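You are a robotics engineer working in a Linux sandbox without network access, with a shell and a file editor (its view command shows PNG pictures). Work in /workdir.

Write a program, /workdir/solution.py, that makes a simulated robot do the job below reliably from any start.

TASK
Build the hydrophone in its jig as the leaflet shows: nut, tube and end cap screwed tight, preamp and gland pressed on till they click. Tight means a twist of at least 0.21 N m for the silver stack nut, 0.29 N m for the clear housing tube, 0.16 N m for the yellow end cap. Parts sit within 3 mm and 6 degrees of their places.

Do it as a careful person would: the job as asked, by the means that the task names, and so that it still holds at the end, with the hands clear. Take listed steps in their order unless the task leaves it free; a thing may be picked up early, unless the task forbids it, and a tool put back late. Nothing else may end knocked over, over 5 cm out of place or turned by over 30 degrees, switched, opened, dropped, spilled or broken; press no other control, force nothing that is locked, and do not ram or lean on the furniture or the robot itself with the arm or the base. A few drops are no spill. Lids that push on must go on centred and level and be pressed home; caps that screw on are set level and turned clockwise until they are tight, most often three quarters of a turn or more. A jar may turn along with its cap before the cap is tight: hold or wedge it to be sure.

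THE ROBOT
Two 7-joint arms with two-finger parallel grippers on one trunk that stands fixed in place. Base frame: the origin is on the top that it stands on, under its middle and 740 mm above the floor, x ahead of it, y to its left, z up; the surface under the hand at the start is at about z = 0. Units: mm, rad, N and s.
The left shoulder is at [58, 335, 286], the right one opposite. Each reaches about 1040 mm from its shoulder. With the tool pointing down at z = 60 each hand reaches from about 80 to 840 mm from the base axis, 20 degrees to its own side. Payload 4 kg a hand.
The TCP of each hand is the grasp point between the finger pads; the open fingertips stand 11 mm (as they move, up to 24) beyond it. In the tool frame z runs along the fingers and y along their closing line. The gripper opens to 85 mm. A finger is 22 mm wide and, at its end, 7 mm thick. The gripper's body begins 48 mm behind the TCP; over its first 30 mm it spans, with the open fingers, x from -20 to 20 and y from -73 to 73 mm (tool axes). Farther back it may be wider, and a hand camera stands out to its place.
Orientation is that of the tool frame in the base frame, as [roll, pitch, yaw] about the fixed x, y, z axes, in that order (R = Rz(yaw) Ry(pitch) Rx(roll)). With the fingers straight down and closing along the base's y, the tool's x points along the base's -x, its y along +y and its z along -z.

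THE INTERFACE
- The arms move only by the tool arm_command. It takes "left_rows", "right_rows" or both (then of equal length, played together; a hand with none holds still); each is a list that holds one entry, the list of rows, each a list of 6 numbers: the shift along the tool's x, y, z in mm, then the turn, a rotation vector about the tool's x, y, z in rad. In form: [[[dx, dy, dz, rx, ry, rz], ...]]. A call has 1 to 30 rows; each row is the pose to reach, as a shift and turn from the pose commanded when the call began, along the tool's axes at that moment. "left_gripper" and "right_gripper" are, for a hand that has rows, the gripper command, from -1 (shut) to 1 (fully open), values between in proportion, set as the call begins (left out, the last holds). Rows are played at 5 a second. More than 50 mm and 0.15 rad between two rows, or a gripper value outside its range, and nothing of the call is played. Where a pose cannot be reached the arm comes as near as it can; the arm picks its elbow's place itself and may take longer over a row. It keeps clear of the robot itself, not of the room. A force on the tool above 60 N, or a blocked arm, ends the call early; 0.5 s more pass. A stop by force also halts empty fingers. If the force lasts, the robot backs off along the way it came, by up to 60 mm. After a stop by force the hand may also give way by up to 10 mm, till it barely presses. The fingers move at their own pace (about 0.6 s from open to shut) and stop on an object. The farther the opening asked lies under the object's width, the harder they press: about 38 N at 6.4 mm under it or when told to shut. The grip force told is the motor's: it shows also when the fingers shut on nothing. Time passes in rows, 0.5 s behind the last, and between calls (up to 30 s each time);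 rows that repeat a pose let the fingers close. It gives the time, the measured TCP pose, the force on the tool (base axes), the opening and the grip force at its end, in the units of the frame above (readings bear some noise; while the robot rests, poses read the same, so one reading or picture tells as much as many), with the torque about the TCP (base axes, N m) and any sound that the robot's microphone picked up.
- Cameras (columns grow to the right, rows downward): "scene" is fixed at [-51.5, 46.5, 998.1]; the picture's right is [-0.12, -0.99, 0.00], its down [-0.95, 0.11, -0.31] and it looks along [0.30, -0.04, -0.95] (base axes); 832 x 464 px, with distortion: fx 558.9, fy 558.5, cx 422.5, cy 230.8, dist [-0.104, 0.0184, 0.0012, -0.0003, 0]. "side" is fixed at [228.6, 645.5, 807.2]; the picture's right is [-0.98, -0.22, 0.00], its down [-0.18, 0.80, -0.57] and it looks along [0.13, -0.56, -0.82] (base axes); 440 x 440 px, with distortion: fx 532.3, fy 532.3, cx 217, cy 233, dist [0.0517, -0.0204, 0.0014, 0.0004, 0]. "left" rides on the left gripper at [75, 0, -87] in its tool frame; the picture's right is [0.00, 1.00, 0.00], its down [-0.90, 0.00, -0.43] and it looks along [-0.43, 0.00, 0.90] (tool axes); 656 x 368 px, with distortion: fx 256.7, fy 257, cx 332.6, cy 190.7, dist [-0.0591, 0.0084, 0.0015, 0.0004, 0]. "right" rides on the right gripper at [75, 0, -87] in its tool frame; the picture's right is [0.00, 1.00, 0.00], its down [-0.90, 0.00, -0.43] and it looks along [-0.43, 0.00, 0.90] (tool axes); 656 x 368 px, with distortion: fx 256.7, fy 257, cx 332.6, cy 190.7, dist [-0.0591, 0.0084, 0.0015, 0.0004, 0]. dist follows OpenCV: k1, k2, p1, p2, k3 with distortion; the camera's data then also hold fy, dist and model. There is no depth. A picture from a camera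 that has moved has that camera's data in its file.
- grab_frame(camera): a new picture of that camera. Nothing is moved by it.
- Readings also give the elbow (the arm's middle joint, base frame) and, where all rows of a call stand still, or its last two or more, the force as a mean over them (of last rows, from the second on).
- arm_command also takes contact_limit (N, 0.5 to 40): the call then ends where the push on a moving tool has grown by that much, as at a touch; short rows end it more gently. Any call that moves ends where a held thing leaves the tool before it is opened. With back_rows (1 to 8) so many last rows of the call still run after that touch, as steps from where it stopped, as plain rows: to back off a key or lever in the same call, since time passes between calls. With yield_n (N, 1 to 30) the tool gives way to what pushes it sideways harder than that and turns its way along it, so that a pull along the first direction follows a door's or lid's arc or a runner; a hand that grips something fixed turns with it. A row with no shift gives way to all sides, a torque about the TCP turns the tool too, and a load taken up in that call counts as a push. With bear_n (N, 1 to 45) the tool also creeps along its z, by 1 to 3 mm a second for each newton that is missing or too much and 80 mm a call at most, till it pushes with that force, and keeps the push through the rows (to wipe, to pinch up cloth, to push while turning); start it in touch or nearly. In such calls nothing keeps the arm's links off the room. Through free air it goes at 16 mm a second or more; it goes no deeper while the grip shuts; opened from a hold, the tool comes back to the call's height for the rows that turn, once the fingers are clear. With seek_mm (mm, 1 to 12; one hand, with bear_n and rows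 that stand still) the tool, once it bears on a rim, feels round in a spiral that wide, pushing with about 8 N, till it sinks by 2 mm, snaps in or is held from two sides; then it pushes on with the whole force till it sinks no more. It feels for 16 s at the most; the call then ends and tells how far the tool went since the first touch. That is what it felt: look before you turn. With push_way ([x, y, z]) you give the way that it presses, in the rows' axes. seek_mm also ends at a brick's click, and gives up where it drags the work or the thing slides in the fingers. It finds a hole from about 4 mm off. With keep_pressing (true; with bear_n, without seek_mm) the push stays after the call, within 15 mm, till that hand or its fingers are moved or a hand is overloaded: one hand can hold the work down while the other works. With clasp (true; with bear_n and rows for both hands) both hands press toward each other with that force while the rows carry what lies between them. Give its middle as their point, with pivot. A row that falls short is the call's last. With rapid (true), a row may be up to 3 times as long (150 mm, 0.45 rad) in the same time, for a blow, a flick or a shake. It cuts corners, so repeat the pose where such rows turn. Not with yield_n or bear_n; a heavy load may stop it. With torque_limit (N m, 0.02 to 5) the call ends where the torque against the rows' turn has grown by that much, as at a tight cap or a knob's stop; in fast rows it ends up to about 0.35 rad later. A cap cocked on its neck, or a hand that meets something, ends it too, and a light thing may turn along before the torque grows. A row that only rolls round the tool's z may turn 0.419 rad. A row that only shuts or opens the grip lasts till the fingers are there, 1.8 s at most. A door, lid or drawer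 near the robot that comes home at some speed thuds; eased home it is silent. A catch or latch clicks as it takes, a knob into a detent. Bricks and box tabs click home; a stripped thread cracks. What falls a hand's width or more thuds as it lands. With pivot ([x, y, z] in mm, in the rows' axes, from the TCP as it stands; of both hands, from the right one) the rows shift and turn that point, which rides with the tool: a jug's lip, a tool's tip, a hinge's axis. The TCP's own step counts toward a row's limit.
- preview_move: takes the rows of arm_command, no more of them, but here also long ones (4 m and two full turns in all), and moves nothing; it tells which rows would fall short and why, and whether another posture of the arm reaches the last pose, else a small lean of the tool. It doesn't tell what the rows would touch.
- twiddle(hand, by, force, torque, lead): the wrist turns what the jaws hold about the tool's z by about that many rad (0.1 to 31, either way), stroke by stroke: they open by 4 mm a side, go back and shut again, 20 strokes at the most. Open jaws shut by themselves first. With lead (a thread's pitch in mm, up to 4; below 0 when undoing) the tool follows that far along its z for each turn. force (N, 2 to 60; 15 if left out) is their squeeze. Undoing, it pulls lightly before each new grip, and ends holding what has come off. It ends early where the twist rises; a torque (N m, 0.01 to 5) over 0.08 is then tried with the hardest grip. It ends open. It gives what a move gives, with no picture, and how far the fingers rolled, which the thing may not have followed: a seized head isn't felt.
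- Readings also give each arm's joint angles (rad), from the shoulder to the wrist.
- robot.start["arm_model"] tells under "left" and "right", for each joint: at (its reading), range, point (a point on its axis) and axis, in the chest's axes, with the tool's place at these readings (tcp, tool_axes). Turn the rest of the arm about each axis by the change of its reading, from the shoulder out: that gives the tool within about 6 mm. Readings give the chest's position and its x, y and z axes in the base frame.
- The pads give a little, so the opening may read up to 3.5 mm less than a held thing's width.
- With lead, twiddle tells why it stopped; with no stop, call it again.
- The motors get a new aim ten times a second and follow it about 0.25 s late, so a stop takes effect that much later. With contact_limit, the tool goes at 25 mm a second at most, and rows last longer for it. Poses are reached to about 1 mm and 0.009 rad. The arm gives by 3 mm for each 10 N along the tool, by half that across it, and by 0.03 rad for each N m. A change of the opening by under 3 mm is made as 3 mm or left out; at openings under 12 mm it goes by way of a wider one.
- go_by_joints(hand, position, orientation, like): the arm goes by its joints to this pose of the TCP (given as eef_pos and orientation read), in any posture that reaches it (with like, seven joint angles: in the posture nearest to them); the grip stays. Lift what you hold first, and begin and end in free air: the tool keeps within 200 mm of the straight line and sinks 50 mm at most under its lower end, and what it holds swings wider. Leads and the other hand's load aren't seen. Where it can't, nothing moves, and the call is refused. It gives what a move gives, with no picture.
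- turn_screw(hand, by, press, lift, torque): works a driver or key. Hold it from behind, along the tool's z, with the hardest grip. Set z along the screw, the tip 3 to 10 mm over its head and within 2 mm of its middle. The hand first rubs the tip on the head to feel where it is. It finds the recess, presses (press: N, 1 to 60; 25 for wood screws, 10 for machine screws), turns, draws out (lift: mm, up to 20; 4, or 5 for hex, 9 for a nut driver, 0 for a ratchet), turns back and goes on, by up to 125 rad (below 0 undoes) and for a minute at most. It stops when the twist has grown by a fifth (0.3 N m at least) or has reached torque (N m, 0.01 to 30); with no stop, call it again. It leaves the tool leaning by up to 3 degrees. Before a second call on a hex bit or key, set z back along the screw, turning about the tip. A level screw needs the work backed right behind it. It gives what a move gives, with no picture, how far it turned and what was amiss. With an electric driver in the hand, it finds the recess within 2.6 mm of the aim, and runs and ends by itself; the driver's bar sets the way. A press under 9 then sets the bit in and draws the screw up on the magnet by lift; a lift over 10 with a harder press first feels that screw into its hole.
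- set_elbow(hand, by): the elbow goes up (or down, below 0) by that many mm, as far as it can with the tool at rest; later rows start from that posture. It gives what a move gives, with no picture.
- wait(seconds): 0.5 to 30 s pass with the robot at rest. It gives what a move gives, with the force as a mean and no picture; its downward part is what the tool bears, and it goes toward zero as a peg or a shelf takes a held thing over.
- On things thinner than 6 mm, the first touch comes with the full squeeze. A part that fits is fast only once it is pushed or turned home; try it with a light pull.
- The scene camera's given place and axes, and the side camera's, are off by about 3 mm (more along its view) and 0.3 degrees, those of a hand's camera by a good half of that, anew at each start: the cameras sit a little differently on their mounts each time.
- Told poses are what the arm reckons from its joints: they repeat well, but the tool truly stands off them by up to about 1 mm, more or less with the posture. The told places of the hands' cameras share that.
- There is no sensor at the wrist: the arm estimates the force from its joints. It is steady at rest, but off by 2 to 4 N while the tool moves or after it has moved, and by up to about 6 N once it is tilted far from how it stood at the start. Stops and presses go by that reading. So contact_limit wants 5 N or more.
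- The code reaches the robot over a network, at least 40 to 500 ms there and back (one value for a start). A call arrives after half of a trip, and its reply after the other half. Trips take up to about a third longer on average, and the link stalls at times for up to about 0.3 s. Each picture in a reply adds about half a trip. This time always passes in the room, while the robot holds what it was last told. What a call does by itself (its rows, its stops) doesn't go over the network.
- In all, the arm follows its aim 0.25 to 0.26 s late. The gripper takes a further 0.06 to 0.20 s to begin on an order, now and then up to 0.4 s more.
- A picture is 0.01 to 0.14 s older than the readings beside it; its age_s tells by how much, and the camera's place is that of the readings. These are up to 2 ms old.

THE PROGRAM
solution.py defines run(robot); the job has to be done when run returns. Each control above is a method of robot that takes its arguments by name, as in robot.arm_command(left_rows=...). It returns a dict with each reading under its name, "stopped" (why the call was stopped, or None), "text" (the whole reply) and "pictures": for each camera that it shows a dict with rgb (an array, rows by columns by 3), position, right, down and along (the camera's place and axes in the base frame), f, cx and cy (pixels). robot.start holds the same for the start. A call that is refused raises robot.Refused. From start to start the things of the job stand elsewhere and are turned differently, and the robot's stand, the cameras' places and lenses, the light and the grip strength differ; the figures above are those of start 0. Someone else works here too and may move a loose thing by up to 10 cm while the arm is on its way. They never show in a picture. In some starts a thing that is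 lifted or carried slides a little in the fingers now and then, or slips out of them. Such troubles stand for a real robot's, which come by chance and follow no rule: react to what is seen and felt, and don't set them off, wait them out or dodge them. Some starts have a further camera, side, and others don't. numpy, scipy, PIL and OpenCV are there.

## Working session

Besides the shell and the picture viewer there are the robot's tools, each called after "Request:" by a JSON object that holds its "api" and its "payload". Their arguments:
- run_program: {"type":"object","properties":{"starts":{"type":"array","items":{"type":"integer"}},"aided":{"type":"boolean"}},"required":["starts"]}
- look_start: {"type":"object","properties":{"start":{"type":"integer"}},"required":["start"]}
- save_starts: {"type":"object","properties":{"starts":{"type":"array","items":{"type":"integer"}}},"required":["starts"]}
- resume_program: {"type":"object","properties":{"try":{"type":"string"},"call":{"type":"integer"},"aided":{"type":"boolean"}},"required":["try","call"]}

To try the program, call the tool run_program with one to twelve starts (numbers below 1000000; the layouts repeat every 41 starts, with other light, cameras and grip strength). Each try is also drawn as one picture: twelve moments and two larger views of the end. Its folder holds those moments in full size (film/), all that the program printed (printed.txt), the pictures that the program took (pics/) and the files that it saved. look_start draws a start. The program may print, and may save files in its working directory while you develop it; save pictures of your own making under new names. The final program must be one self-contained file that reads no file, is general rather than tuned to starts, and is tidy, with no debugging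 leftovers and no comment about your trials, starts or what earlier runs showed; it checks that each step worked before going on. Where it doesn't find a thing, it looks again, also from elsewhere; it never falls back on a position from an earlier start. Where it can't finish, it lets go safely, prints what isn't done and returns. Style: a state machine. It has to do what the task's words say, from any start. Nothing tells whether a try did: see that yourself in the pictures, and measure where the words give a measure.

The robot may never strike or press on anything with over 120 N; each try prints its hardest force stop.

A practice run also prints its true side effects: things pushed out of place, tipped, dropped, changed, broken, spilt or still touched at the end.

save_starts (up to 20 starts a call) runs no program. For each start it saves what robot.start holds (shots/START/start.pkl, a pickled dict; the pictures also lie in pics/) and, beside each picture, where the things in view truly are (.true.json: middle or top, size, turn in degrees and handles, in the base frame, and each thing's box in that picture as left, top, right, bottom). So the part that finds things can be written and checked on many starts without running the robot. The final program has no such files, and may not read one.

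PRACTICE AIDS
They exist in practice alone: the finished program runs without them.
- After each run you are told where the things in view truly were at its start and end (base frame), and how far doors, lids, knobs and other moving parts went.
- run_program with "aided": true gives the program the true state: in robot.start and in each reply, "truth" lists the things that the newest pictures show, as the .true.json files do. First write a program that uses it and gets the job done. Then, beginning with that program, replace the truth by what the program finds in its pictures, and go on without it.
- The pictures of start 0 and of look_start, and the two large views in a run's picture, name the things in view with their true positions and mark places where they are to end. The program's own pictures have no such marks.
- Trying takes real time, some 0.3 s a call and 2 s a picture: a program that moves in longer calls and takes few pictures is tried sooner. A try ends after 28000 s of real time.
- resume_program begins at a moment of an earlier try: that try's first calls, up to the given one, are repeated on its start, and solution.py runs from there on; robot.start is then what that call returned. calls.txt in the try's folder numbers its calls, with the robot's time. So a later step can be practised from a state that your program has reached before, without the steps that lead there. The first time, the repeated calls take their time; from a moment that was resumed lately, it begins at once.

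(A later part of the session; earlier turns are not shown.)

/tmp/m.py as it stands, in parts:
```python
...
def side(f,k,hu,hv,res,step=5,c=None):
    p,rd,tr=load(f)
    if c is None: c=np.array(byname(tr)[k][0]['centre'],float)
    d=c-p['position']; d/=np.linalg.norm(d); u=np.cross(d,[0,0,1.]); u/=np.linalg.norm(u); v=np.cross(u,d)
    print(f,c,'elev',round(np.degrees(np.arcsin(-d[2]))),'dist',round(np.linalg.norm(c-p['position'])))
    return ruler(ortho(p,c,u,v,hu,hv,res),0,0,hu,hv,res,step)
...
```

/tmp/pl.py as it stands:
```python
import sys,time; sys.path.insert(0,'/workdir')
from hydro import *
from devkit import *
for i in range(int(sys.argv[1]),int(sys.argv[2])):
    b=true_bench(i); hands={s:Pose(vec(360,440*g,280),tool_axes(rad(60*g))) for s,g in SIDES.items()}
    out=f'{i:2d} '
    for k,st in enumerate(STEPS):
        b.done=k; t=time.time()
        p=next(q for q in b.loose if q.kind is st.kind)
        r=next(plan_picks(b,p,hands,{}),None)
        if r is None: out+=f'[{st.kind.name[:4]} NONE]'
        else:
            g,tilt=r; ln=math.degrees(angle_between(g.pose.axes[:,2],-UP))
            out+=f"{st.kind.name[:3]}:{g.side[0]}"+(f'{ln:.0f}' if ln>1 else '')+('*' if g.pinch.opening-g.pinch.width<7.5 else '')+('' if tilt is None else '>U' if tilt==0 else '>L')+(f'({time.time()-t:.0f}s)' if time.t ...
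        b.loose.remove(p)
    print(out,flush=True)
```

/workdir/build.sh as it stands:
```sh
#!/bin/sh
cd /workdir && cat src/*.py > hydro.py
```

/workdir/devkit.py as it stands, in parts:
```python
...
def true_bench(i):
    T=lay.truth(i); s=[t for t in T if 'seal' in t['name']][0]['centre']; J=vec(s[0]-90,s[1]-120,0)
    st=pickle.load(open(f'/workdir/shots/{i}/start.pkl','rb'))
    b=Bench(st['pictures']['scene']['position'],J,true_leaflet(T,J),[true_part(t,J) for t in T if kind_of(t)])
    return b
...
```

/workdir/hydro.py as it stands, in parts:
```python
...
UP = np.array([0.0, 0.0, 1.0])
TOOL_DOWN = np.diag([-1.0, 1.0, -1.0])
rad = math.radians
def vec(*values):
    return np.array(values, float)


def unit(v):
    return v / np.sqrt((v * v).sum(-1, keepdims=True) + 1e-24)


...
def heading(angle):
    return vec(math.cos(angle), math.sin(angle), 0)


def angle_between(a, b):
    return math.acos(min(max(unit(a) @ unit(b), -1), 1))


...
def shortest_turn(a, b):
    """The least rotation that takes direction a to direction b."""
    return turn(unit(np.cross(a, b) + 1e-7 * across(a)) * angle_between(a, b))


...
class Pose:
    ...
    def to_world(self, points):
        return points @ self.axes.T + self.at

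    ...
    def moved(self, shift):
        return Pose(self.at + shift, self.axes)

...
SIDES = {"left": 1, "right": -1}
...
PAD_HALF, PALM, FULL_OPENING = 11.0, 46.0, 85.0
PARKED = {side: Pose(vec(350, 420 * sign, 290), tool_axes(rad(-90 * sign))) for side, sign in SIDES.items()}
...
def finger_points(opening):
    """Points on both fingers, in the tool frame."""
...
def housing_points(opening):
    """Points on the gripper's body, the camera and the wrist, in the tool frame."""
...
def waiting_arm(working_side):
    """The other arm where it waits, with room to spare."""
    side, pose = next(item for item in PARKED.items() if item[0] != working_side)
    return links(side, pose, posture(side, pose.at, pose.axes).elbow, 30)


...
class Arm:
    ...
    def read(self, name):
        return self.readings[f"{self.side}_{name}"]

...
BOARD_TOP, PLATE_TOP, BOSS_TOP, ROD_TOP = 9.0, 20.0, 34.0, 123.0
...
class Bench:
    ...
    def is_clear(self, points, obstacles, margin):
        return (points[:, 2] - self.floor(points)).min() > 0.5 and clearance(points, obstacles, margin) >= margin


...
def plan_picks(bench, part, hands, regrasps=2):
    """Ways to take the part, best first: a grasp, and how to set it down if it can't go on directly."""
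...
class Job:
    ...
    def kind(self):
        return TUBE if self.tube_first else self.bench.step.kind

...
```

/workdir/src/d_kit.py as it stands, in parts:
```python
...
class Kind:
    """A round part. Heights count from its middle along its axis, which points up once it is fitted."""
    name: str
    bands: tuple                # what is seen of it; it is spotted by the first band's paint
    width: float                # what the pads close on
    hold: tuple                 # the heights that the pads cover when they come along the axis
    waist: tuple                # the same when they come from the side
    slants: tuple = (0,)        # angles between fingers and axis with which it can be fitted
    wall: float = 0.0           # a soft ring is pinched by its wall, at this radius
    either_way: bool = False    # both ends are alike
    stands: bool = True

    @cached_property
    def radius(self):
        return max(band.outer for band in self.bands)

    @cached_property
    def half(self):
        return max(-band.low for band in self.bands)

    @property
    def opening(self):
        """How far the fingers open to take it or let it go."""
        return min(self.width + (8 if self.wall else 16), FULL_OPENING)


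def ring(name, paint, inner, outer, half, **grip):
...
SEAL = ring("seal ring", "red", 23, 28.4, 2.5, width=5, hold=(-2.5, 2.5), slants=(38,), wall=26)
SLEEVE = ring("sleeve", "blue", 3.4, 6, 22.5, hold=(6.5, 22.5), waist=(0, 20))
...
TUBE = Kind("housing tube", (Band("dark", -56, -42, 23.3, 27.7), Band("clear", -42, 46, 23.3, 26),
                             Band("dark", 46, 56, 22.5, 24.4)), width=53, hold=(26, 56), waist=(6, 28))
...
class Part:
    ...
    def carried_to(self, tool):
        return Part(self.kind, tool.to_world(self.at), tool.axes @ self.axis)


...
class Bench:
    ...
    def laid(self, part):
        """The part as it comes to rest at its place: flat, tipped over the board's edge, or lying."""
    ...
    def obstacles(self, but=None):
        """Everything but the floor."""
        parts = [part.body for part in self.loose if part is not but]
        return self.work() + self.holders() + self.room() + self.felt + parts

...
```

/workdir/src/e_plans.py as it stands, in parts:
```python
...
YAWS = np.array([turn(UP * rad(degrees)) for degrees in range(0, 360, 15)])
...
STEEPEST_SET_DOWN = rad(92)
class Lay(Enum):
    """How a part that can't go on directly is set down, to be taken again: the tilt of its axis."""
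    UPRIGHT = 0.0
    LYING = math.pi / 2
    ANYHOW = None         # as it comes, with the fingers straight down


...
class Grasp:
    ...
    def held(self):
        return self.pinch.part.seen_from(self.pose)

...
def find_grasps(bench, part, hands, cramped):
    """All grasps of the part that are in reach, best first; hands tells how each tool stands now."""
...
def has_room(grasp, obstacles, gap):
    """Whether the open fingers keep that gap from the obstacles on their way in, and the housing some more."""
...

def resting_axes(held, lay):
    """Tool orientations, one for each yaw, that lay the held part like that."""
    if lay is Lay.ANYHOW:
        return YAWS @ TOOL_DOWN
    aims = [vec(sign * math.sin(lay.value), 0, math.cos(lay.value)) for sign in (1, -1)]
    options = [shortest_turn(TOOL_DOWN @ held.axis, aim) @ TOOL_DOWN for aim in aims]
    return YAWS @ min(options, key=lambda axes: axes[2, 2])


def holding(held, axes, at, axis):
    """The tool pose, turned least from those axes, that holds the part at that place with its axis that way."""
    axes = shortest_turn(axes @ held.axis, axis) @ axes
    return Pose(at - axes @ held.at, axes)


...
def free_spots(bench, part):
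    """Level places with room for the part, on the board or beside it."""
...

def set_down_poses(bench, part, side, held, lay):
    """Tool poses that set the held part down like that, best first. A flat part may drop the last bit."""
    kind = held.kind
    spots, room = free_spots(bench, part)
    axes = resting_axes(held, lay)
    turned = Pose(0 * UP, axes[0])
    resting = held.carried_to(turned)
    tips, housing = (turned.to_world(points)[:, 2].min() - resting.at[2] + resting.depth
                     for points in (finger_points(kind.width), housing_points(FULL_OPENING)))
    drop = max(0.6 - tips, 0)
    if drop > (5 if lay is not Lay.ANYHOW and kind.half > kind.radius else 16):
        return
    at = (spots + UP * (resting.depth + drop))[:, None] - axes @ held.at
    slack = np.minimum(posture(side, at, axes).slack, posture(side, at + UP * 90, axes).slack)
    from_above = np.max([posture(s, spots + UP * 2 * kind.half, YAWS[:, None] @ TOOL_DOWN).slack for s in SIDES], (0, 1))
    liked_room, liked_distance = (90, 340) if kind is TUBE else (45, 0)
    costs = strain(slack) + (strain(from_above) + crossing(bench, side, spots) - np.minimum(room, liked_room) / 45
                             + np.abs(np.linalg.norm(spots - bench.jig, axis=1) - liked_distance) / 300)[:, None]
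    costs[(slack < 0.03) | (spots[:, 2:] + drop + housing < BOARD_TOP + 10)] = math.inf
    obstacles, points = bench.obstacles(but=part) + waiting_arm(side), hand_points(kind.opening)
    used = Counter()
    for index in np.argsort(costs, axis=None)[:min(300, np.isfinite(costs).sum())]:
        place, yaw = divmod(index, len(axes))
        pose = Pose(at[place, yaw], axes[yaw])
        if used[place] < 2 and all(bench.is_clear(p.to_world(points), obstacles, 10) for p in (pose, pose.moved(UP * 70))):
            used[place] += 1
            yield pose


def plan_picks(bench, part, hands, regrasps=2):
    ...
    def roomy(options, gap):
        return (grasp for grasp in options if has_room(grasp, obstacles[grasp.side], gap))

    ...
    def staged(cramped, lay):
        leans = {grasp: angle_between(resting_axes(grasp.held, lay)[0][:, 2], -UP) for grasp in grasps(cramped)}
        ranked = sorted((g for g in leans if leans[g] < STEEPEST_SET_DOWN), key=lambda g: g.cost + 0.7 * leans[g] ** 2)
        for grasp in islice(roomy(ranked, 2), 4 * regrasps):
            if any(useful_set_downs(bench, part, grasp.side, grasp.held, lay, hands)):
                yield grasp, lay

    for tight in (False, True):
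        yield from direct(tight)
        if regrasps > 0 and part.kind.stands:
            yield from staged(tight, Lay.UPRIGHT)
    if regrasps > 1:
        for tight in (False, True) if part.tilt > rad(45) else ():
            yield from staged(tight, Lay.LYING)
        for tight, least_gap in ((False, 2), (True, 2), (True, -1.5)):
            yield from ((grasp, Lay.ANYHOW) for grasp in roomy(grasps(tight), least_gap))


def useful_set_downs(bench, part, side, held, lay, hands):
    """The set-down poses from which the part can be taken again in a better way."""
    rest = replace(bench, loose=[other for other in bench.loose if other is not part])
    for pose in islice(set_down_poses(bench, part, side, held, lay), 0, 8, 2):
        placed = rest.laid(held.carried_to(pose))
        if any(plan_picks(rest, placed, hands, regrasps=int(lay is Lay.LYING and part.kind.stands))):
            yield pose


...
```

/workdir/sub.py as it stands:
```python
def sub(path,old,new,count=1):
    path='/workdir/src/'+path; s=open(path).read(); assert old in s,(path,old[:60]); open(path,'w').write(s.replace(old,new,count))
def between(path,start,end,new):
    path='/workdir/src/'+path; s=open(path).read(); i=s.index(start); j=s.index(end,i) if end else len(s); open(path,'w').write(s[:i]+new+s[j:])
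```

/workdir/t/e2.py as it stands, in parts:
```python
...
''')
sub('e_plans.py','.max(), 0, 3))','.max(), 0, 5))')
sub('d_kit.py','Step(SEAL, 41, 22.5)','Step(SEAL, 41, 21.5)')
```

```bash
cd /workdir; export OMP_NUM_THREADS=1; python - <<'E'
from sub import *
sub('e_plans.py','''    LYING = math.pi / 2
''','''    TIPPED = rad(48)      # a flat part falls onto its face from there
    LYING = math.pi / 2
''')
between('e_plans.py','def resting_axes','def holding','''def resting_axes(held, lay):
    """Tool orientations, one for each yaw, that lay the held part like that."""
    if lay is Lay.ANYHOW:
        return YAWS @ TOOL_DOWN
    axis = TOOL_DOWN @ held.axis
    way = unit(axis * vec(1, 1, 0) + vec(0.01, 0, 0))
    return YAWS @ shortest_turn(axis, way * math.sin(lay.value) + UP * math.cos(lay.value)) @ TOOL_DOWN


''')
sub('e_plans.py','''        for tight in (False, True) if part.tilt > rad(45) else ():
            yield from staged(tight, Lay.LYING)
''','''        for lay, tight in product([Lay.TIPPED] * part.kind.flat + [Lay.LYING], (False, True)):
            yield from staged(tight, lay) if part.tilt > rad(50) else ()
''')
sub('e_plans.py','''        placed = rest.laid(held.carried_to(pose))
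''','''        placed = held.carried_to(pose)
        placed = rest.laid(replace(placed, axis=UP) if lay is Lay.TIPPED else placed)
''')
sub('e_plans.py','''(5 if lay is not Lay.ANYHOW and kind.half > kind.radius else 16)''','''(16 if lay is Lay.ANYHOW or kind.flat else 5)''')
sub('d_kit.py','''    @property
    def opening(self):''','''    @property
    def flat(self):
        return self.half < self.radius

    @property
    def opening(self):''')
E
./build.sh; cat > t/d2.py <<'E'
import os; os.environ['MODE']='none'
exec(open('t/pl.py').read())
b=true_bench(2); b.done=1
tube=next(q for q in b.loose if q.kind is TUBE); b.loose.remove(tube); b.loose.append(Part(TUBE,b.jig+vec(110,340,56),UP))
b.loose=[q for q in b.loose if q.kind not in (SEAL,SLEEVE)]
print(b.jig)
for az in range(0,180,30):
  p=b.laid(Part(SLEEVE,b.jig+vec(-67,391,0),heading(rad(az)))); b.loose.append(p)
  gs=find_grasps(b,p,PARKED,False)
  leans={g:angle_between(resting_axes(g.held,Lay.UPRIGHT)[0][:,2],-UP) for g in gs}
  ranked=sorted((g for g in leans if leans[g]<STEEPEST_SET_DOWN),key=lambda g:g.cost+.7*leans[g]**2)
  ob={s:b.obstacles(but=p)+waiting_arm(s) for s in SIDES}
  r=[g for g in ranked if has_room(g,ob[g.side],2)]
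  print(az,len(gs),len(ranked),len(r),[(g.side[0],round(math.degrees(leans[g])),len(list(islice(set_down_poses(b,p,g.side,g.held,Lay.UPRIGHT),8))),len(list(useful_set_downs(b,p,g.side,g.held,Lay.UPRIGHT,PARKED)))) for g in r[:10]])
  b.loose.remove(p)
E
python - < t/d2.py
```

```text
[355.  10.   0.]
0 8 4 1 [('l', 78, 0, 0)]
30 20 10 3 [('l', 78, 0, 0), ('l', 66, 8, 4), ('l', 55, 8, 4)]
60 22 12 8 [('l', 78, 0, 0), ('l', 66, 8, 4), ('l', 55, 8, 4), ('l', 78, 0, 0), ('r', 55, 8, 4), ('r', 55, 8, 4), ('r', 45, 8, 4), ('r', 66, 8, 4)]
90 28 15 7 [('l', 78, 0, 0), ('l', 66, 8, 4), ('l', 55, 8, 4), ('l', 55, 8, 4), ('l', 78, 0, 0), ('r', 55, 8, 4), ('r', 45, 8, 4)]
120 26 13 7 [('l', 78, 0, 0), ('l', 66, 8, 4), ('l', 55, 8, 4), ('l', 55, 8, 4), ('l', 78, 0, 0), ('r', 55, 8, 4), ('r', 45, 8, 4)]
150 9 5 2 [('l', 78, 0, 0), ('l', 78, 0, 0)]
```

```bash
cd /workdir; export OMP_NUM_THREADS=1; python - <<'E'
from sub import *
between('e_plans.py','    used = Counter()','def plan_picks','''    used = Counter()
    for index in np.argsort(costs, axis=None)[:min(600, np.isfinite(costs).sum())]:
        place, yaw = divmod(index, len(axes))
        pose, variety = Pose(at[place, yaw], axes[yaw]), yaw // 2 if lay is Lay.LYING else place
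        if used[variety] < 2 and all(bench.is_clear(p.to_world(points), obstacles, 10)
                                     for p in (pose, pose.moved(UP * 70))):
            used[variety] += 1
            yield pose


''')
E
./build.sh; I="2 3 63 62 30 61 121 151 21 126 40 50 64 128 130 4" python - < t/drop.py
```

```text
2 sleeve edge [-67. 391.   6.] 90 l12>A r>A r>A l>A [LOOP]
3 sleeve edge [-95. 250.  15.] 90 l24*>A l>A l>A l>A [LOOP]
63 sleeve edge [-205.  216.    6.] 90 r12>A l>A l>A l>A [LOOP]
62 sleeve edge [-63. 262.  15.] 90 l24*>A r>A l>A l>A [LOOP]
21 stack nut lean [-177. -304.   12.] 23 [NONE]
126 contact ring lean [-16. -94.  21.] 30 [NONE]
40 contact ring edge [-102. -129.   28.] 90 r*>L l35>U r
4 piezo ring lean [-19. 183.  22.] 36 l36*>A r
{False: 6, True: 10}
```

```bash
cd /workdir; export OMP_NUM_THREADS=1; cat >> t/d2.py <<'E'
p=b.laid(Part(SLEEVE,b.jig+vec(-67,391,0),heading(0))); b.loose.append(p)
g,lay=next(plan_picks(b,p,PARKED)); print(lay,g.side,g.held.axis.round(2))
rest=replace(b,loose=[o for o in b.loose if o is not p])
for q in islice(set_down_poses(b,p,g.side,g.held,Lay.LYING),12):
    pl=rest.laid(g.held.carried_to(q)); print((pl.at-b.jig).round(),pl.axis.round(2),any(plan_picks(rest,pl,PARKED,1)),any(plan_picks(rest,pl,PARKED,2)))
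    gs=find_grasps(rest,pl,PARKED,False)
    leans={g:angle_between(resting_axes(g.held,Lay.UPRIGHT)[0][:,2],-UP) for g in gs}
    ranked=sorted((g for g in leans if leans[g]<STEEPEST_SET_DOWN),key=lambda g:g.cost+.7*leans[g]**2)
    ob={s:rest.obstacles()+waiting_arm(s) for s in SIDES}
    r=[g for g in ranked if has_room(g,ob[g.side],2)]
    print('   ',len(gs),len(ranked),len(r),[(g.side[0],round(math.degrees(leans[g])),len(list(islice(set_down_poses(rest,pl,g.side,g.held,Lay.UPRIGHT),8))),len(list(useful_set_downs(rest,pl,g.side,g.held,Lay.UPRIGHT,PARKED)))) for g in r[:6]])
E
python - < t/d2.py | tail -26
```

```text
150 9 5 2 [('l', 78, 0, 0), ('l', 78, 0, 0)]
Lay.ANYHOW left [-0.98  0.    0.21]
[110.  10.  15.] [-0.5  -0.87  0.  ] False True
    55 31 24 [('l', 90, 0, 0), ('l', 90, 0, 0), ('l', 78, 0, 0), ('l', 78, 0, 0), ('l', 90, 0, 0), ('l', 90, 0, 0)]
[110.  10.  15.] [-0.26 -0.97  0.  ] False True
    62 35 31 [('l', 90, 0, 0), ('l', 90, 0, 0), ('l', 78, 0, 0), ('l', 78, 0, 0), ('r', 78, 0, 0), ('l', 90, 0, 0)]
[110.  10.  15.] [-0. -1.  0.] False True
    64 34 32 [('l', 78, 0, 0), ('r', 78, 0, 0), ('l', 90, 0, 0), ('l', 90, 0, 0), ('r', 90, 0, 0), ('r', 90, 0, 0)]
[110.  10.  15.] [0.71 0.71 0.  ] False True
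    44 25 13 [('l', 90, 0, 0), ('l', 90, 0, 0), ('l', 78, 0, 0), ('l', 78, 0, 0), ('l', 90, 0, 0), ('l', 90, 0, 0)]
[110.  10.  15.] [0.87 0.5  0.  ] False True
    48 27 10 [('l', 90, 0, 0), ('l', 90, 0, 0), ('l', 78, 0, 0), ('l', 90, 0, 0), ('l', 90, 0, 0), ('r', 90, 0, 0)]
[110.  10.  15.] [0. 1. 0.] False True
    64 34 32 [('l', 78, 0, 0), ('r', 78, 0, 0), ('l', 90, 0, 0), ('l', 90, 0, 0), ('r', 90, 0, 0), ('r', 90, 0, 0)]
[110.  10.  15.] [-0.26  0.97  0.  ] False True
    64 35 29 [('r', 90, 0, 0), ('r', 90, 0, 0), ('r', 78, 0, 0), ('l', 78, 0, 0), ('r', 78, 0, 0), ('r', 90, 0, 0)]
[110.  10.  15.] [-1.  0.  0.] False True
    56 31 10 [('r', 90, 0, 0), ('l', 90, 0, 0), ('l', 90, 0, 0), ('r', 90, 0, 0), ('l', 78, 0, 0), ('r', 78, 0, 0)]
[110.  10.  15.] [-0.97 -0.26  0.  ] False True
    60 33 10 [('l', 90, 0, 0), ('l', 90, 0, 0), ('l', 78, 0, 0), ('r', 90, 0, 0), ('r', 90, 0, 0), ('r', 78, 0, 0)]
[110.  10.  15.] [-0.87 -0.5   0.  ] False True
    48 27 10 [('l', 90, 0, 0), ('l', 90, 0, 0), ('l', 78, 0, 0), ('l', 90, 0, 0), ('l', 90, 0, 0), ('r', 90, 0, 0)]
[110.  10.  15.] [-0.71 -0.71  0.  ] False True
    44 25 13 [('l', 90, 0, 0), ('l', 90, 0, 0), ('l', 78, 0, 0), ('l', 78, 0, 0), ('l', 90, 0, 0), ('l', 90, 0, 0)]
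[110.  10.  15.] [-0.5   0.87  0.  ] False True
    55 31 22 [('r', 90, 0, 0), ('r', 90, 0, 0), ('r', 78, 0, 0), ('r', 78, 0, 0), ('r', 90, 0, 0), ('r', 90, 0, 0)]
```

```bash
cd /workdir; export OMP_NUM_THREADS=1; python - <<'E'
from sub import *
between('e_plans.py','def set_down_poses','    at = (spots + UP','''def drop_for(held, lay):
    """How far the held part falls when it is laid like that, as the hand must stay clear; None if too far."""
    turned = Pose(0 * UP, resting_axes(held, lay)[0])
    resting = held.carried_to(turned)
    tips, housing = (turned.to_world(points)[:, 2].min() - resting.at[2] + resting.depth
                     for points in (finger_points(held.kind.width), housing_points(FULL_OPENING)))
    drop = max(0.6 - tips, 10 - housing, 0)
    return drop if drop <= (16 if lay is Lay.ANYHOW or held.kind.flat else 5) else None


def set_down_poses(bench, part, side, held, lay):
    """Tool poses that set the held part down like that, best first."""
    kind, drop = held.kind, drop_for(held, lay)
    if drop is None:
        return
    spots, room = free_spots(bench, part)
    axes = resting_axes(held, lay)
    resting = held.carried_to(Pose(0 * UP, axes[0]))
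''')
sub('e_plans.py','''    costs[(slack < 0.03) | (spots[:, 2:] + drop + housing < BOARD_TOP + 10)] = math.inf
''','''    lowest = at[..., 2] + (housing_points(FULL_OPENING) @ axes[0][2]).min()
    costs[(slack < 0.03) | (lowest < BOARD_TOP + 9.9)] = math.inf
''')
sub('e_plans.py','''        for grasp in islice(roomy(ranked, 2), 4 * regrasps):
''','''        for grasp in islice(roomy((g for g in ranked if drop_for(g.held, lay) is not None), 2), 4 * regrasps):
''')
E
./build.sh; I="2 3 63 62 30 61 121 151 21 126 40 50 64 128 130 4" python - < t/drop.py; (A=0 N=2 python - < t/pl.py > /tmp/p0.txt &  A=1 N=2 python - < t/pl.py > /tmp/p1.txt; wait); cat /tmp/p0.txt /tmp/p1.txt
```

```text
2 sleeve edge [-67. 391.   6.] 90 l12>L l24>U l
3 sleeve edge [-95. 250.  15.] 90 l24*>L l45>U l
63 sleeve edge [-205.  216.    6.] 90 r12>L r24>U l
62 sleeve edge [-63. 262.  15.] 90 l24*>L r24>U r
21 stack nut lean [-177. -304.   12.] 23 [NONE]
126 contact ring lean [-16. -94.  21.] 30 [NONE]
40 contact ring edge [-102. -129.   28.] 90 r*>L l35>U r
4 piezo ring lean [-19. 183.  22.] 36 l36*>A r
{True: 14, False: 2}
 0 l35*>U [110. 340.] | sle:l24>U l wei:r12>U r pre:l24>U r gla:l24*>L r 
 2 l12>U [110. 340.] | pre:r12>U r 
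 4 l35>U [110. 340.] | sle:l12>U l pre:r24>U r gla:l15* 
 6 r12>U [-190.  100.] | pre:r24>U r gla:r15* 
 8 l24>U [-190.  -80.] | rin:l~ wei:r24>U r pre:r35>U r gla:r*>L r 
10 l>U [ 80. 220.] | pre:r24>U r cap:r11 gla:r12>L r 
12 l35>U [110. 340.] | rin:l~ wei:r35>U r nut:r12>U r 
14 l12>U [110. 250.] | sle:l12>U l 
16 l24>U [110. 340.] | sle:l35>U r wei:r23 
18 l24>U [110. 340.] | 
 1 l24>U [110. 250.] | 
 3 l24>U [-190. -110.] | wei:r12>U l nut:l~ 
 5 r35>U [ -70. -410.] | 
 7 l>U [110. 250.] | 
 9 l35>U [110. 340.] | nut:r35>U r pre:r24>U r 
11 r12>L r12xxxxxxxxx>U r24>U [-190.  100.] | wei:r12>U r nut:l~ 
13 r35>U [ 110. -410.] | rin:r12>U r pre:r24>U r 
15 l35>U [110. 340.] | 
17 l35>U [-190. -140.] | sle:l35>U r nut:r35>U r pre:r35>U r 
19 r12>U [-190.  130.] | sle:l24>U r rin:l12>U l wei:r24>U r 
```

```bash
cd /workdir; export OMP_NUM_THREADS=1; cat t/stock.py t/survey.py | head -60; ls runs | tail -30
```

```text
from harness import *; from rig import *
import glob
# replays recorded take_stock calls with a wanted kind; prints those that disagree with the truth
tot=Counter(); t0=time.time()
only=os.environ.get('K')
for run in [r[5:] for r in sorted(glob.glob('runs/'+os.environ.get('R','027')+'*'))][int(os.environ.get('A',0))::int(os.environ.get('N',1))]:
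    if not os.path.exists(f'runs/{run}/calls.pkl'): continue
    for head,load in records(run,'take_stock'):
        if only and STEPS[min(head['done'],14)].kind.name!=only and not os.environ.get('ALL'): continue
        a=load()
        if a is None or len(a)<5: continue
        b,views,around,radius,K=a
        if only and K.name!=only: continue
        sc=take_stock(b,views,around,radius,K)
        T=[true_part(t,b.jig) for t in head['truth'] if kind_of(t) is K and t['centre'][2]>-50 and np.linalg.norm(vec(*t['centre'][:2])-b.jig[:2])>15]
        vis=[q for q in T if showing(views,q) and np.linalg.norm((q.at-around)[:2])<radius]
        got={p:s for p,s in sc.items() if p.kind is K}; msg=[]
        for p,s in got.items():
            q=min(T,key=lambda q:np.linalg.norm(q.at-p.at)) if T else None
            e=np.linalg.norm(q.at-p.at) if q else 999; an=min(abs(math.degrees(p.tilt-q.tilt)),abs(180-math.degrees(p.tilt+q.tilt)) if K.either_way else 999) if q else 0
            if e>3+3*(len(views)<2) or an>10: msg.append(f'WRONG {p.at.round()} sc {s:.2f} e{e:.0f} a{an:.0f}'); tot['wrong']+=1
            elif s<float(os.environ.get('LOW',.3)): msg.append(f'low {s:.2f} tilt {math.degrees(p.tilt):.0f}'); tot['low']+=1
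            else: tot['ok']+=1
        for q in vis:
            if not any(np.linalg.norm(p.at-q.at)<10 for p in got): msg.append(f'MISS {q.at.round()} tilt {math.degrees(q.tilt):.0f}'); tot['miss']+=1
        if msg: print(f"{run}:{head['n']}",K.name,len(views),'; '.join(msg),flush=True)
print(dict(tot),f'{time.time()-t0:.0f}s')
from vis import *
import time,types
GT=pickle.load(open('/workdir/gt.pkl','rb'))
class FakeArm(Arm):
    def __init__(s,side,rd): s.side,s.readings=side,rd
for run in RUNS[int(os.environ.get('A',0))::int(os.environ.get('N',1))]:
    d=shots(run); S=d['shots']; rd={}; cur=[None]
    robot=types.SimpleNamespace(start={'pictures':{'scene':0}},grab_frame=lambda camera:{'pictures':{camera:cur[0]['pic']}})
    b=Bench(vec(0,0,900)); E=Eyes(robot,{s:FakeArm(s,rd) for s in SIDES},b)
    def grab(s): cur[0]=s; rd.update(s['rd']); return E.grab(s['cam'])
    t0=time.time(); grab(S[0]); E.find_bench(); ov=grab(S[0]); out=[]
    def report(tag,scores,S_):
        T={}
        for s in S_:
            for t in s['truth']:
                if kind_of(t): T[t['name'],tuple(np.round(vec(*t['centre'])/8))]=true_part(t,d['J'])
        bad=[]
        for p in b.loose:
            c=[q for q in T.values() if q.kind is p.kind]; q=min(c,key=lambda q:np.linalg.norm(q.at-p.at)) if c else None
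            e=np.linalg.norm(q.at-p.at) if q else 999; a=abs(math.degrees(p.tilt-q.tilt)) if q else 0
            if p.kind.either_way: a=min(a,abs(180-math.degrees(p.tilt+q.tilt))) if q else 0
            if e>6 or a>15: bad.append(f'{p.kind.name[:6]}({scores.get(p,0):.2f}) e{e:.0f} a{a:.0f}')
        miss=Counter(st.kind.name[:6] for st in STEPS)-Counter(p.kind.name[:6] for p in b.loose)
        out.append(f'{tag}[{time.time()-t0:.0f}s] '+' '.join(bad)+(' MISS '+','.join(miss.elements()) if miss else ''))
    for side in SIDES:
        C=[s for s in S if s['cam']==side and s['tag'].startswith('cal')]; V=[grab(s) for s in C]
        E.mounts[side],rod=calibrate(V,b.jig,20)
        if side=='left':
            b.jig=rod; E.mounts['scene'],_=calibrate([ov],rod,.3); b.leaflet=find_leaflet(ov,rod)
            b.loose=b.on_holders(); report('S',take_stock(b,[E.of_bench(ov)],rod,math.inf),S[:3])
        report(side[0].upper(),take_stock(b,[E.of_bench(v) for v in V[1:-1]],rod,math.inf),S[:3]+C)
    print(run[9:],' | '.join(out),flush=True)
024_start17
024_start7
025_start42
025_start43
025_start44
025_start45
025_start46
025_start47
025_start49
025_start50
025_start51
025_start52
025_start53
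025_start54
026_start42
026_start43
026_start44
027_start42
027_start43
027_start44
027_start45
027_start46
027_start47
027_start48
027_start49
027_start50
027_start51
028_start43
029_start43
030_start43
```

```bash
cd /workdir; cat src/f_sight.py; sed -n 80,170p src/a_geometry.py
```

```text
# ---------------------------------------------------------------- pictures, and shapes in them

@dataclass(frozen=True)
class Paint:
    """A range of colours. Hue (degrees) and depth are polar coordinates of (log R/G, log B/G)."""
    hue: tuple = (-360, 360)
    depth: tuple = (-1, 9)
    light: tuple = (-99, 999)
    glares: bool = False
    gain: float = 1.0       # makes up for the edges that do not show between dark faces


PAINTS = {"board": Paint((-180, -140), (0.22, 0.6), (30, 999)),
          "red": Paint((-27, 12), (0.35, 9)),
          "blue": Paint((105, 172), (0.3, 9)),
          "green": Paint((-172, -115), (0.6, 9), glares=True),
          "yellow": Paint((-102, -72), (0.65, 9), glares=True),
          "brass": Paint((-118, -64), (0.55, 1.25), glares=True),
          "gilt": Paint((-118, -60), (0.35, 9)),
          "copper": Paint((-66, -28), (0.52, 9), glares=True),
          "cream": Paint((-150, -65), (0.06, 0.33), (55, 999), glares=True),
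          "silver": Paint(depth=(-1, 0.14), light=(60, 999), glares=True),
          "paper": Paint(depth=(-1, 0.22), light=(60, 999), glares=True),
          "clear": Paint(depth=(-1, 0.32), light=(66, 999)),
          "dark": Paint(depth=(-1, 0.3), light=(-99, 100), gain=1.3),
          "black": Paint(depth=(-1, 0.35), light=(-99, 72), gain=1.4)}
BOARD_COLOUR = vec(80, 120, 103)


def within(values, limits, softness):
    return np.clip(np.minimum(values - limits[0], limits[1] - values) / softness + 0.5, 0, 1)


def is_green(colours):
    return (colours[..., 1] > 1.15 * colours[..., 0] + 2) & (colours[..., 1] > 0.97 * colours[..., 2])


def flat_grid(low, high, cell, z):
    return np.stack(np.meshgrid(*(np.arange(a, b, cell) for a, b in zip(low[:2], high[:2])), [z]), -1)[:, :, 0]


def joined(pairs):
    return [np.concatenate(column) for column in zip(*pairs)]


class Shape:
    """What a camera sees of a round thing, or of a flat one with corners, in the thing's own frame.
    The bands of `screens` belong to other things that may hide it."""
    CELL = 0.25

    def __init__(self, bands=(), corners=(), screens=()):
        self.bands = bands
        section = np.array([c for band in bands for c in band.corners()] + [(np.hypot(*c[:2]), c[2]) for c in corners])
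        self.size = math.hypot(2 * section[:, 0].max(), np.ptp(section[:, 1]))
        self.spacing = math.sqrt(self.size) / 2.4
        joints = Counter((corner, band.paint) for band in bands for corner in band.corners())
        circles = [hoop(r, h, self.spacing) for r, h in {c for (c, _), count in joints.items() if count == 1} if r]
        self.creases = joined([(points, np.cross(UP, outward)) for points, outward in circles]
                              + [stroke(a, b, self.spacing) for a, b in zip(corners, corners[1:] + corners[:1])])
        outlines = np.array([band.corners() for band in bands + screens]).reshape(-1, 4, 2)
        self.origin = outlines.min((0, 1), initial=0) - 1
        solid = np.zeros(((outlines.max((0, 1), initial=0) - self.origin) / self.CELL + 5).astype(int)[::-1], np.uint8)
        for outline in outlines:
            cv2.fillPoly(solid, [np.round((outline - self.origin) / self.CELL).astype(int)], 1)
        self.solid = cv2.erode(solid, np.ones((3, 3), np.uint8)).astype(bool)

    @cached_property
    def skin(self):
        """Points on the faces, with their normals and paints."""
        patches = []
        for band in self.bands:
            for share in (0.3, 0.7):
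                for height, outer, normal in ((band.low, band.outer, -UP), (band.high, band.outer - band.taper, UP)):
                    points, outward = hoop(band.inner + share * (outer - band.inner), height, 2 * self.spacing)
                    patches.append((points, 0 * outward + normal, [band.paint] * len(points)))
                points, outward = hoop(band.outer - share * band.taper, band.low + share * (band.high - band.low),
                                       2 * self.spacing * min(1, 12 / (band.high - band.low)))
                if band.paint != "silver":      # its flanks mirror what is round it
                    patches.append((points, outward, [band.paint] * len(points)))
        return joined(patches)

    def exposed(self, points, eye):
        """Which of the points the thing itself does not hide."""
        steps = np.r_[0.7, 1.5, np.arange(2.5, np.hypot(*self.solid.shape * vec(1, 2)) * self.CELL, 1.8)]
        probes = points[:, None] + unit(eye - points)[:, None] * steps[:, None]
        cells = (np.stack([np.hypot(probes[..., 0], probes[..., 1]), probes[..., 2]], -1) - self.origin) / self.CELL
        column, row = (np.clip(cells[..., i] + 0.5, 0, self.solid.shape[1 - i] - 1).astype(int) for i in (0, 1))
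        return ~self.solid[row, column].any(1)

    def edges(self, eye):
        """Points on the creases and flanks that show from the eye, and the edge's direction at each."""
        lines = [self.creases]
        for band in self.bands:
            share = (eye[2] - band.low) / (band.high - band.low)
            cosine = (band.outer - share * band.taper) / max(np.hypot(*eye[:2]), 1e-3)
            for side in (1, -1) if abs(cosine) < 1 else ():
                outward = heading(bearing(eye) + side * math.acos(cosine))
                lines.append(stroke(*(r * outward + UP * h for r, h in band.corners()[1:3]), self.spacing))
        points, directions = joined(lines)
        shown = self.exposed(points, eye) & (np.abs((unit(eye - points) * directions).sum(1)) < 0.93)
        return points[shown], directions[shown]

    def faces(self, eye):
        """Points on the faces that show from the eye, and their paints."""
        points, normals, paints = self.skin
        shown = (unit(eye - points) * normals).sum(1) > 0.35
        shown[shown] = self.exposed(points[shown], eye)
        return points[shown], paints[shown]


@cache
def shape_of(kind):
    return Shape(kind.bands)


class Picture:
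    """The colours and edges in a camera's picture."""

    def __init__(self, rgb, white):
        self.rgb = cv2.GaussianBlur((rgb * white).astype(np.float32), (0, 0), 0.5)
        self.glare = rgb[..., 1] > 215

    @lru_cache(maxsize=4)
    def colours(self):
        """The hue, the depth and the lightness of each pixel."""
        red, green, blue = cv2.split(np.log(self.rgb + 8))
        return np.degrees(np.arctan2(blue - green, red - green)), np.hypot(red - green, blue - green), self.rgb.max(2)

    @lru_cache(maxsize=12)
    def paint(self, name):
        """How well each pixel matches that paint, from 0 to 1."""
        paint, (hue, depth, light) = PAINTS[name], self.colours()
        likeness = within(hue, paint.hue, 10) * within(depth, paint.depth, 0.12) * within(light, paint.light, 30)
        return np.maximum(likeness, self.glare * np.float32(0.6 * paint.glares))

    @lru_cache(maxsize=10)
    def grain(self, coarseness):
        """The edges at that coarseness, as complex numbers at twice the angle of their normals; 1 long if distinct."""
        soft = cv2.GaussianBlur(self.rgb, (0, 0), 0.6 * coarseness)
        gain = coarseness / 4 / (cv2.transform(soft, np.full((3, 3), 1 / 3)) + 30)
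        gx, gy = (cv2.Sobel(soft, cv2.CV_32F, 1 - i, i) * gain for i in (0, 1))
        xx, yy, xy = (cv2.transform(a * b, np.ones((1, 3))) for a, b in ((gx, gx), (gy, gy), (gx, gy)))
        strength = cv2.dilate(xx + yy, np.ones((2 * coarseness + 1,) * 2, np.uint8))
        return ((xx - yy + 2j * xy) / (strength + 0.008)).astype(np.complex64)


class View:
    """A picture, with the pose of its camera and with the places where something hides the bench."""

    def __init__(self, frame, camera, white):
        self.camera = camera
        self.focal = vec(frame["f"], frame.get("fy", frame["f"]))
        self.middle = vec(frame["cx"], frame["cy"]) - 0.5
        self.lens = vec(*frame.get("dist", [0] * 5))
        self.picture = Picture(frame["rgb"], white)
        self.clear = np.zeros(self.picture.glare.shape, np.float32)
        self.clear[3:-3, 3:-3] = 1

    def project(self, points):
        local = self.camera.to_local(points)
        flat = local[..., :2] / np.maximum(local[..., 2:], 1)
        square = (flat ** 2).sum(-1, keepdims=True)
        k1, k2, p1, p2, k3 = self.lens
        held = np.minimum(square, 2.6)
        skew = 2 * flat * (flat @ vec(p2, p1))[..., None] + square * vec(p2, p1)
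        return (flat * (1 + held * (k1 + held * (k2 + held * k3))) + skew * (square < 2.6)) * self.focal + self.middle

    def ray(self, pixels):
        flat = cv2.undistortPoints((pixels - self.middle).reshape(-1, 1, 2) / self.focal, np.eye(3), self.lens)
        return unit(np.insert(flat.reshape(pixels.shape), 2, 1, -1) @ self.camera.axes.T)

    def point_at(self, pixel, z):
        """Where the pixel's ray comes to that height."""
        ray = self.ray(pixel)
        return self.camera.at + ray * (z - self.camera.at[2]) / min(ray[2], -1e-3)

    def scale(self, point):
        """Pixels to the millimetre at that point."""
        return self.focal[0] / max(self.camera.to_local(point)[2], 1)

    @staticmethod
    def sample(layer, pixels):
        pixels = np.clip(pixels, -9, 9999).astype(np.float32)
        values = cv2.remap(layer, pixels.reshape(len(pixels), -1, 2), None, cv2.INTER_LINEAR)
        return values.reshape(pixels.shape[:-1] + layer.shape[2:])

    def shows(self, points):
        return self.sample(self.clear, self.project(points)) > 0.99

    def without(self, hulls):
        """The same picture, with what lies behind these convex sets of points marked as hidden."""
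        view = copy(self)
        view.clear = self.clear.copy()
        for points in hulls:
            points = points[self.camera.to_local(points)[:, 2] > 5]
            if len(points):
                corners = np.clip(self.project(points), -5000, 5000).astype(np.int32)
                cv2.fillConvexPoly(view.clear, cv2.convexHull(corners), 0)
        return view

    def without_limbs(self, limbs):
        """The same for long bodies, which may reach past the camera."""
        height, width = self.clear.shape
        rays = self.ray(flat_grid((1.5, 1.5), (width, height), 4, 0)[..., :2])
        free = np.ones(rays.shape[:2], np.float32)
        for limb in limbs:
            balls = np.linspace(limb.foot, limb.head, 24) - self.camera.at
            tangents = np.sqrt(np.maximum((balls ** 2).sum(1) - limb.radius ** 2, 0))
            free *= ((rays @ balls.T <= tangents) | (tangents < limb.radius)).all(-1)
        view = copy(self)
        view.clear = self.clear * cv2.resize(free, (width, height), interpolation=cv2.INTER_NEAREST)
        return view

    def balance(self, board):
        """The gains that would give these points of the board its own colour."""
        colours = self.sample(self.picture.rgb, self.project(board[self.shows(board)]))
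        gains = BOARD_COLOUR / np.median(colours[is_green(colours)], 0)
        return gains / gains[1]

    def outline(self, shape, pose):
        """The shape's edges in the picture: points in space, their pixels and their normals there."""
        points, directions = shape.edges(pose.to_local(self.camera.at))
        points = pose.to_world(points)
        pixels = self.project(points)
        along = unit(self.project(points + 0.2 * directions @ pose.axes.T) - pixels)
        return points, pixels, along[:, ::-1] * vec(1, -1)

    def edge_offsets(self, pixels, normals, reach):
        """How far along each normal the nearest edge lies, and how distinct that edge is."""
        ticks = np.arange(-reach - 1, reach + 1.1, 0.5)
        probes = pixels[:, None] + ticks[:, None] * normals[:, None]
        along = (normals[:, ::-1] * vec(1, -1))[:, None]
        colours = sum(self.sample(self.picture.rgb, probes + side * along) for side in (-0.8, 0, 0.8)) / 3
        slopes = np.linalg.norm(colours[:, 2:] - colours[:, :-2], axis=2)
        before, peak, after = slopes[:, :-2], slopes[:, 1:-1], slopes[:, 2:]
        merits = np.sqrt(peak) * ((peak >= before) & (peak > after)) * np.exp(-(ticks[2:-2] / reach) ** 2)
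        best = (np.arange(len(pixels)), merits.argmax(1))
        nudge = 0.25 * (after - before)[best] / np.maximum((2 * peak - before - after)[best], 1e-3)
        contrast = peak[best] / (colours.mean((1, 2)) + 30)
        return ticks[2:-2][best[1]] + nudge, np.clip(contrast / 0.08 - 0.25, 0, 1) * (merits[best] > 0)


def match(view, shape, pose, reach=0, coarseness=1, painted=True):
    """Slides the shape over the picture; gives its best score and the pixel where its middle then lies."""
    ticks = np.arange(-round(reach / coarseness), round(reach / coarseness) + 1) * coarseness
    height, width = view.clear.shape

    def share(layer, pixels, weights, doubt):
        columns, rows = (np.clip(np.round(pixels[:, i]).astype(int) + ticks[:, None], 0, size - 1)
                         for i, size in enumerate((width, height)))
        cells = rows[:, None] * width + columns
        clear = view.clear.take(cells)
        total = ((layer.take(cells) * clear) @ weights.astype(layer.dtype)).real.clip(0)
        return (total + doubt / 2) / (np.maximum(clear.sum(2), 0.75 * len(pixels)) + doubt)

    _, pixels, normals = view.outline(shape, pose)
    scores = share(view.picture.grain(coarseness), pixels, (normals @ [1, -1j]) ** 2, 0)
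    if painted:
        scores *= PAINTS[shape.bands[0].paint].gain
        points, paints = shape.faces(pose.to_local(view.camera.at))
        for paint in set(paints):
            chosen = paints == paint
            pixels = view.project(pose.to_world(points[chosen]))
            scores *= share(view.picture.paint(paint), pixels, np.ones(len(pixels)), 1) ** math.sqrt(chosen.mean())
    row, column = np.unravel_index(scores.argmax(), scores.shape)
    return scores[row, column], view.project(pose.at) + ticks[[column, row]]


def fit(views, shape, pose, spread, expected=None, frame=np.eye(3), reaches=(3, 2, 1.5, 1.5)):
    """Draws the shape onto the edges in the pictures. It is expected near a pose, within the spread:
    three shifts and three turns along the frame's axes."""
    expected = expected or pose
    for reach in reaches:
        slopes, offsets, weights = [np.zeros((0, 6))], [[]], [[]]
        for view in views:
            points, pixels, normals = view.outline(shape, pose)
            offset, distinct = view.edge_offsets(pixels, normals, reach)
            moves = np.concatenate([frame.T[:, None] + 0 * points, np.cross(frame.T[:, None], points - pose.at) / 50])
            slopes.append(((view.project(points + moves) - pixels) * normals).sum(2).T * vec(1, 1, 1, 50, 50, 50))
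            offsets.append(offset)
            weights.append(distinct * view.shows(points) * 80 / len(points))
        slopes, offsets, weights = (np.concatenate(column) for column in (slopes, offsets, weights))
        drift = np.r_[(pose.at - expected.at) @ frame, rotvec_of(pose.axes @ expected.axes.T) @ frame]
        step = np.zeros(6)
        for tolerance in (reach / 2, reach / 3, reach / 4):
            trusted = slopes.T * weights / (1 + ((offsets - slopes @ step) / tolerance) ** 2) ** 2
            step = np.linalg.solve(trusted @ slopes + np.diag(spread ** -2), trusted @ offsets - drift / spread ** 2)
        pose = Pose(pose.at + frame @ step[:3], turn(frame @ step[3:]) @ pose.axes)
    return pose




def tool_axes(yaw, lean=0.0):
    """Fingers down, camera on the side opposite to yaw; lean > 0 lowers the camera's side."""
    return turn(UP * yaw) @ turn(vec(0, -lean, 0)) @ TOOL_DOWN


def yaw_of(axes):
    """The yaw of a tool, once its fingers are turned straight down."""
    return bearing(-(shortest_turn(axes[:, 2], -UP) @ axes)[:, 0])


@dataclass
class Pose:
    at: np.ndarray
    axes: np.ndarray

    def to_world(self, points):
        return points @ self.axes.T + self.at

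    def to_local(self, points):
        return (points - self.at) @ self.axes

    def moved(self, shift):
        return Pose(self.at + shift, self.axes)

    def towards(self, other, share):
        swing = rotvec_of(self.axes.T @ other.axes)
        return Pose(self.at + share * (other.at - self.at), self.axes @ turn(share * swing))


@dataclass
class Cylinder:
    """An obstacle between two end points."""
    foot: np.ndarray
    head: np.ndarray
    radius: float

    @staticmethod
    def standing(place, radius, top, bottom=-20.0):
        return Cylinder(at_height(place, bottom), at_height(place, top), radius)

    def points(self, spacing=12.0):
        """Points round the cylinder."""
        length = np.linalg.norm(self.head - self.foot)
        pose = Pose(self.foot, shortest_turn(UP, self.head - self.foot))
        heights = np.linspace(0, length, 2 + int(length / spacing / 2))
        return pose.to_world(np.vstack([hoop(self.radius, height, spacing)[0] for height in heights]))

    def distance(self, points):
        half = np.linalg.norm(self.head - self.foot) / 2
        axis = unit(self.head - self.foot)
        offset = points - (self.foot + self.head) / 2
        along = offset @ axis
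        out = np.sqrt(np.maximum((offset ** 2).sum(-1) - along ** 2, 0)) - self.radius
        over = np.abs(along) - half
        return np.hypot(np.maximum(out, 0), np.maximum(over, 0)) + np.minimum(np.maximum(out, over), 0)


@dataclass
class Box:
    """An obstacle with a pose and half sizes."""
    pose: Pose
    half: np.ndarray

    @staticmethod
    def between(low, high):
        low, high = vec(*low), vec(*high)
        return Box(Pose((low + high) / 2, np.eye(3)), (high - low) / 2)

    def distance(self, points):
        out = np.abs(self.pose.to_local(points)) - self.half
        return np.linalg.norm(np.maximum(out, 0), axis=-1) + np.minimum(out.max(-1), 0)


def clearance(points, obstacles, enough=40.0):
    """The least distance from the points to any obstacle; from `enough` on it is not told apart."""
    middle = (points.min(0) + points.max(0)) / 2
    spread = np.linalg.norm(points - middle, axis=1).max()
    near = (o for o in obstacles if o.distance(middle) < spread + enough)
    return min([enough] + [float(o.distance(points).min()) for o in near])
```

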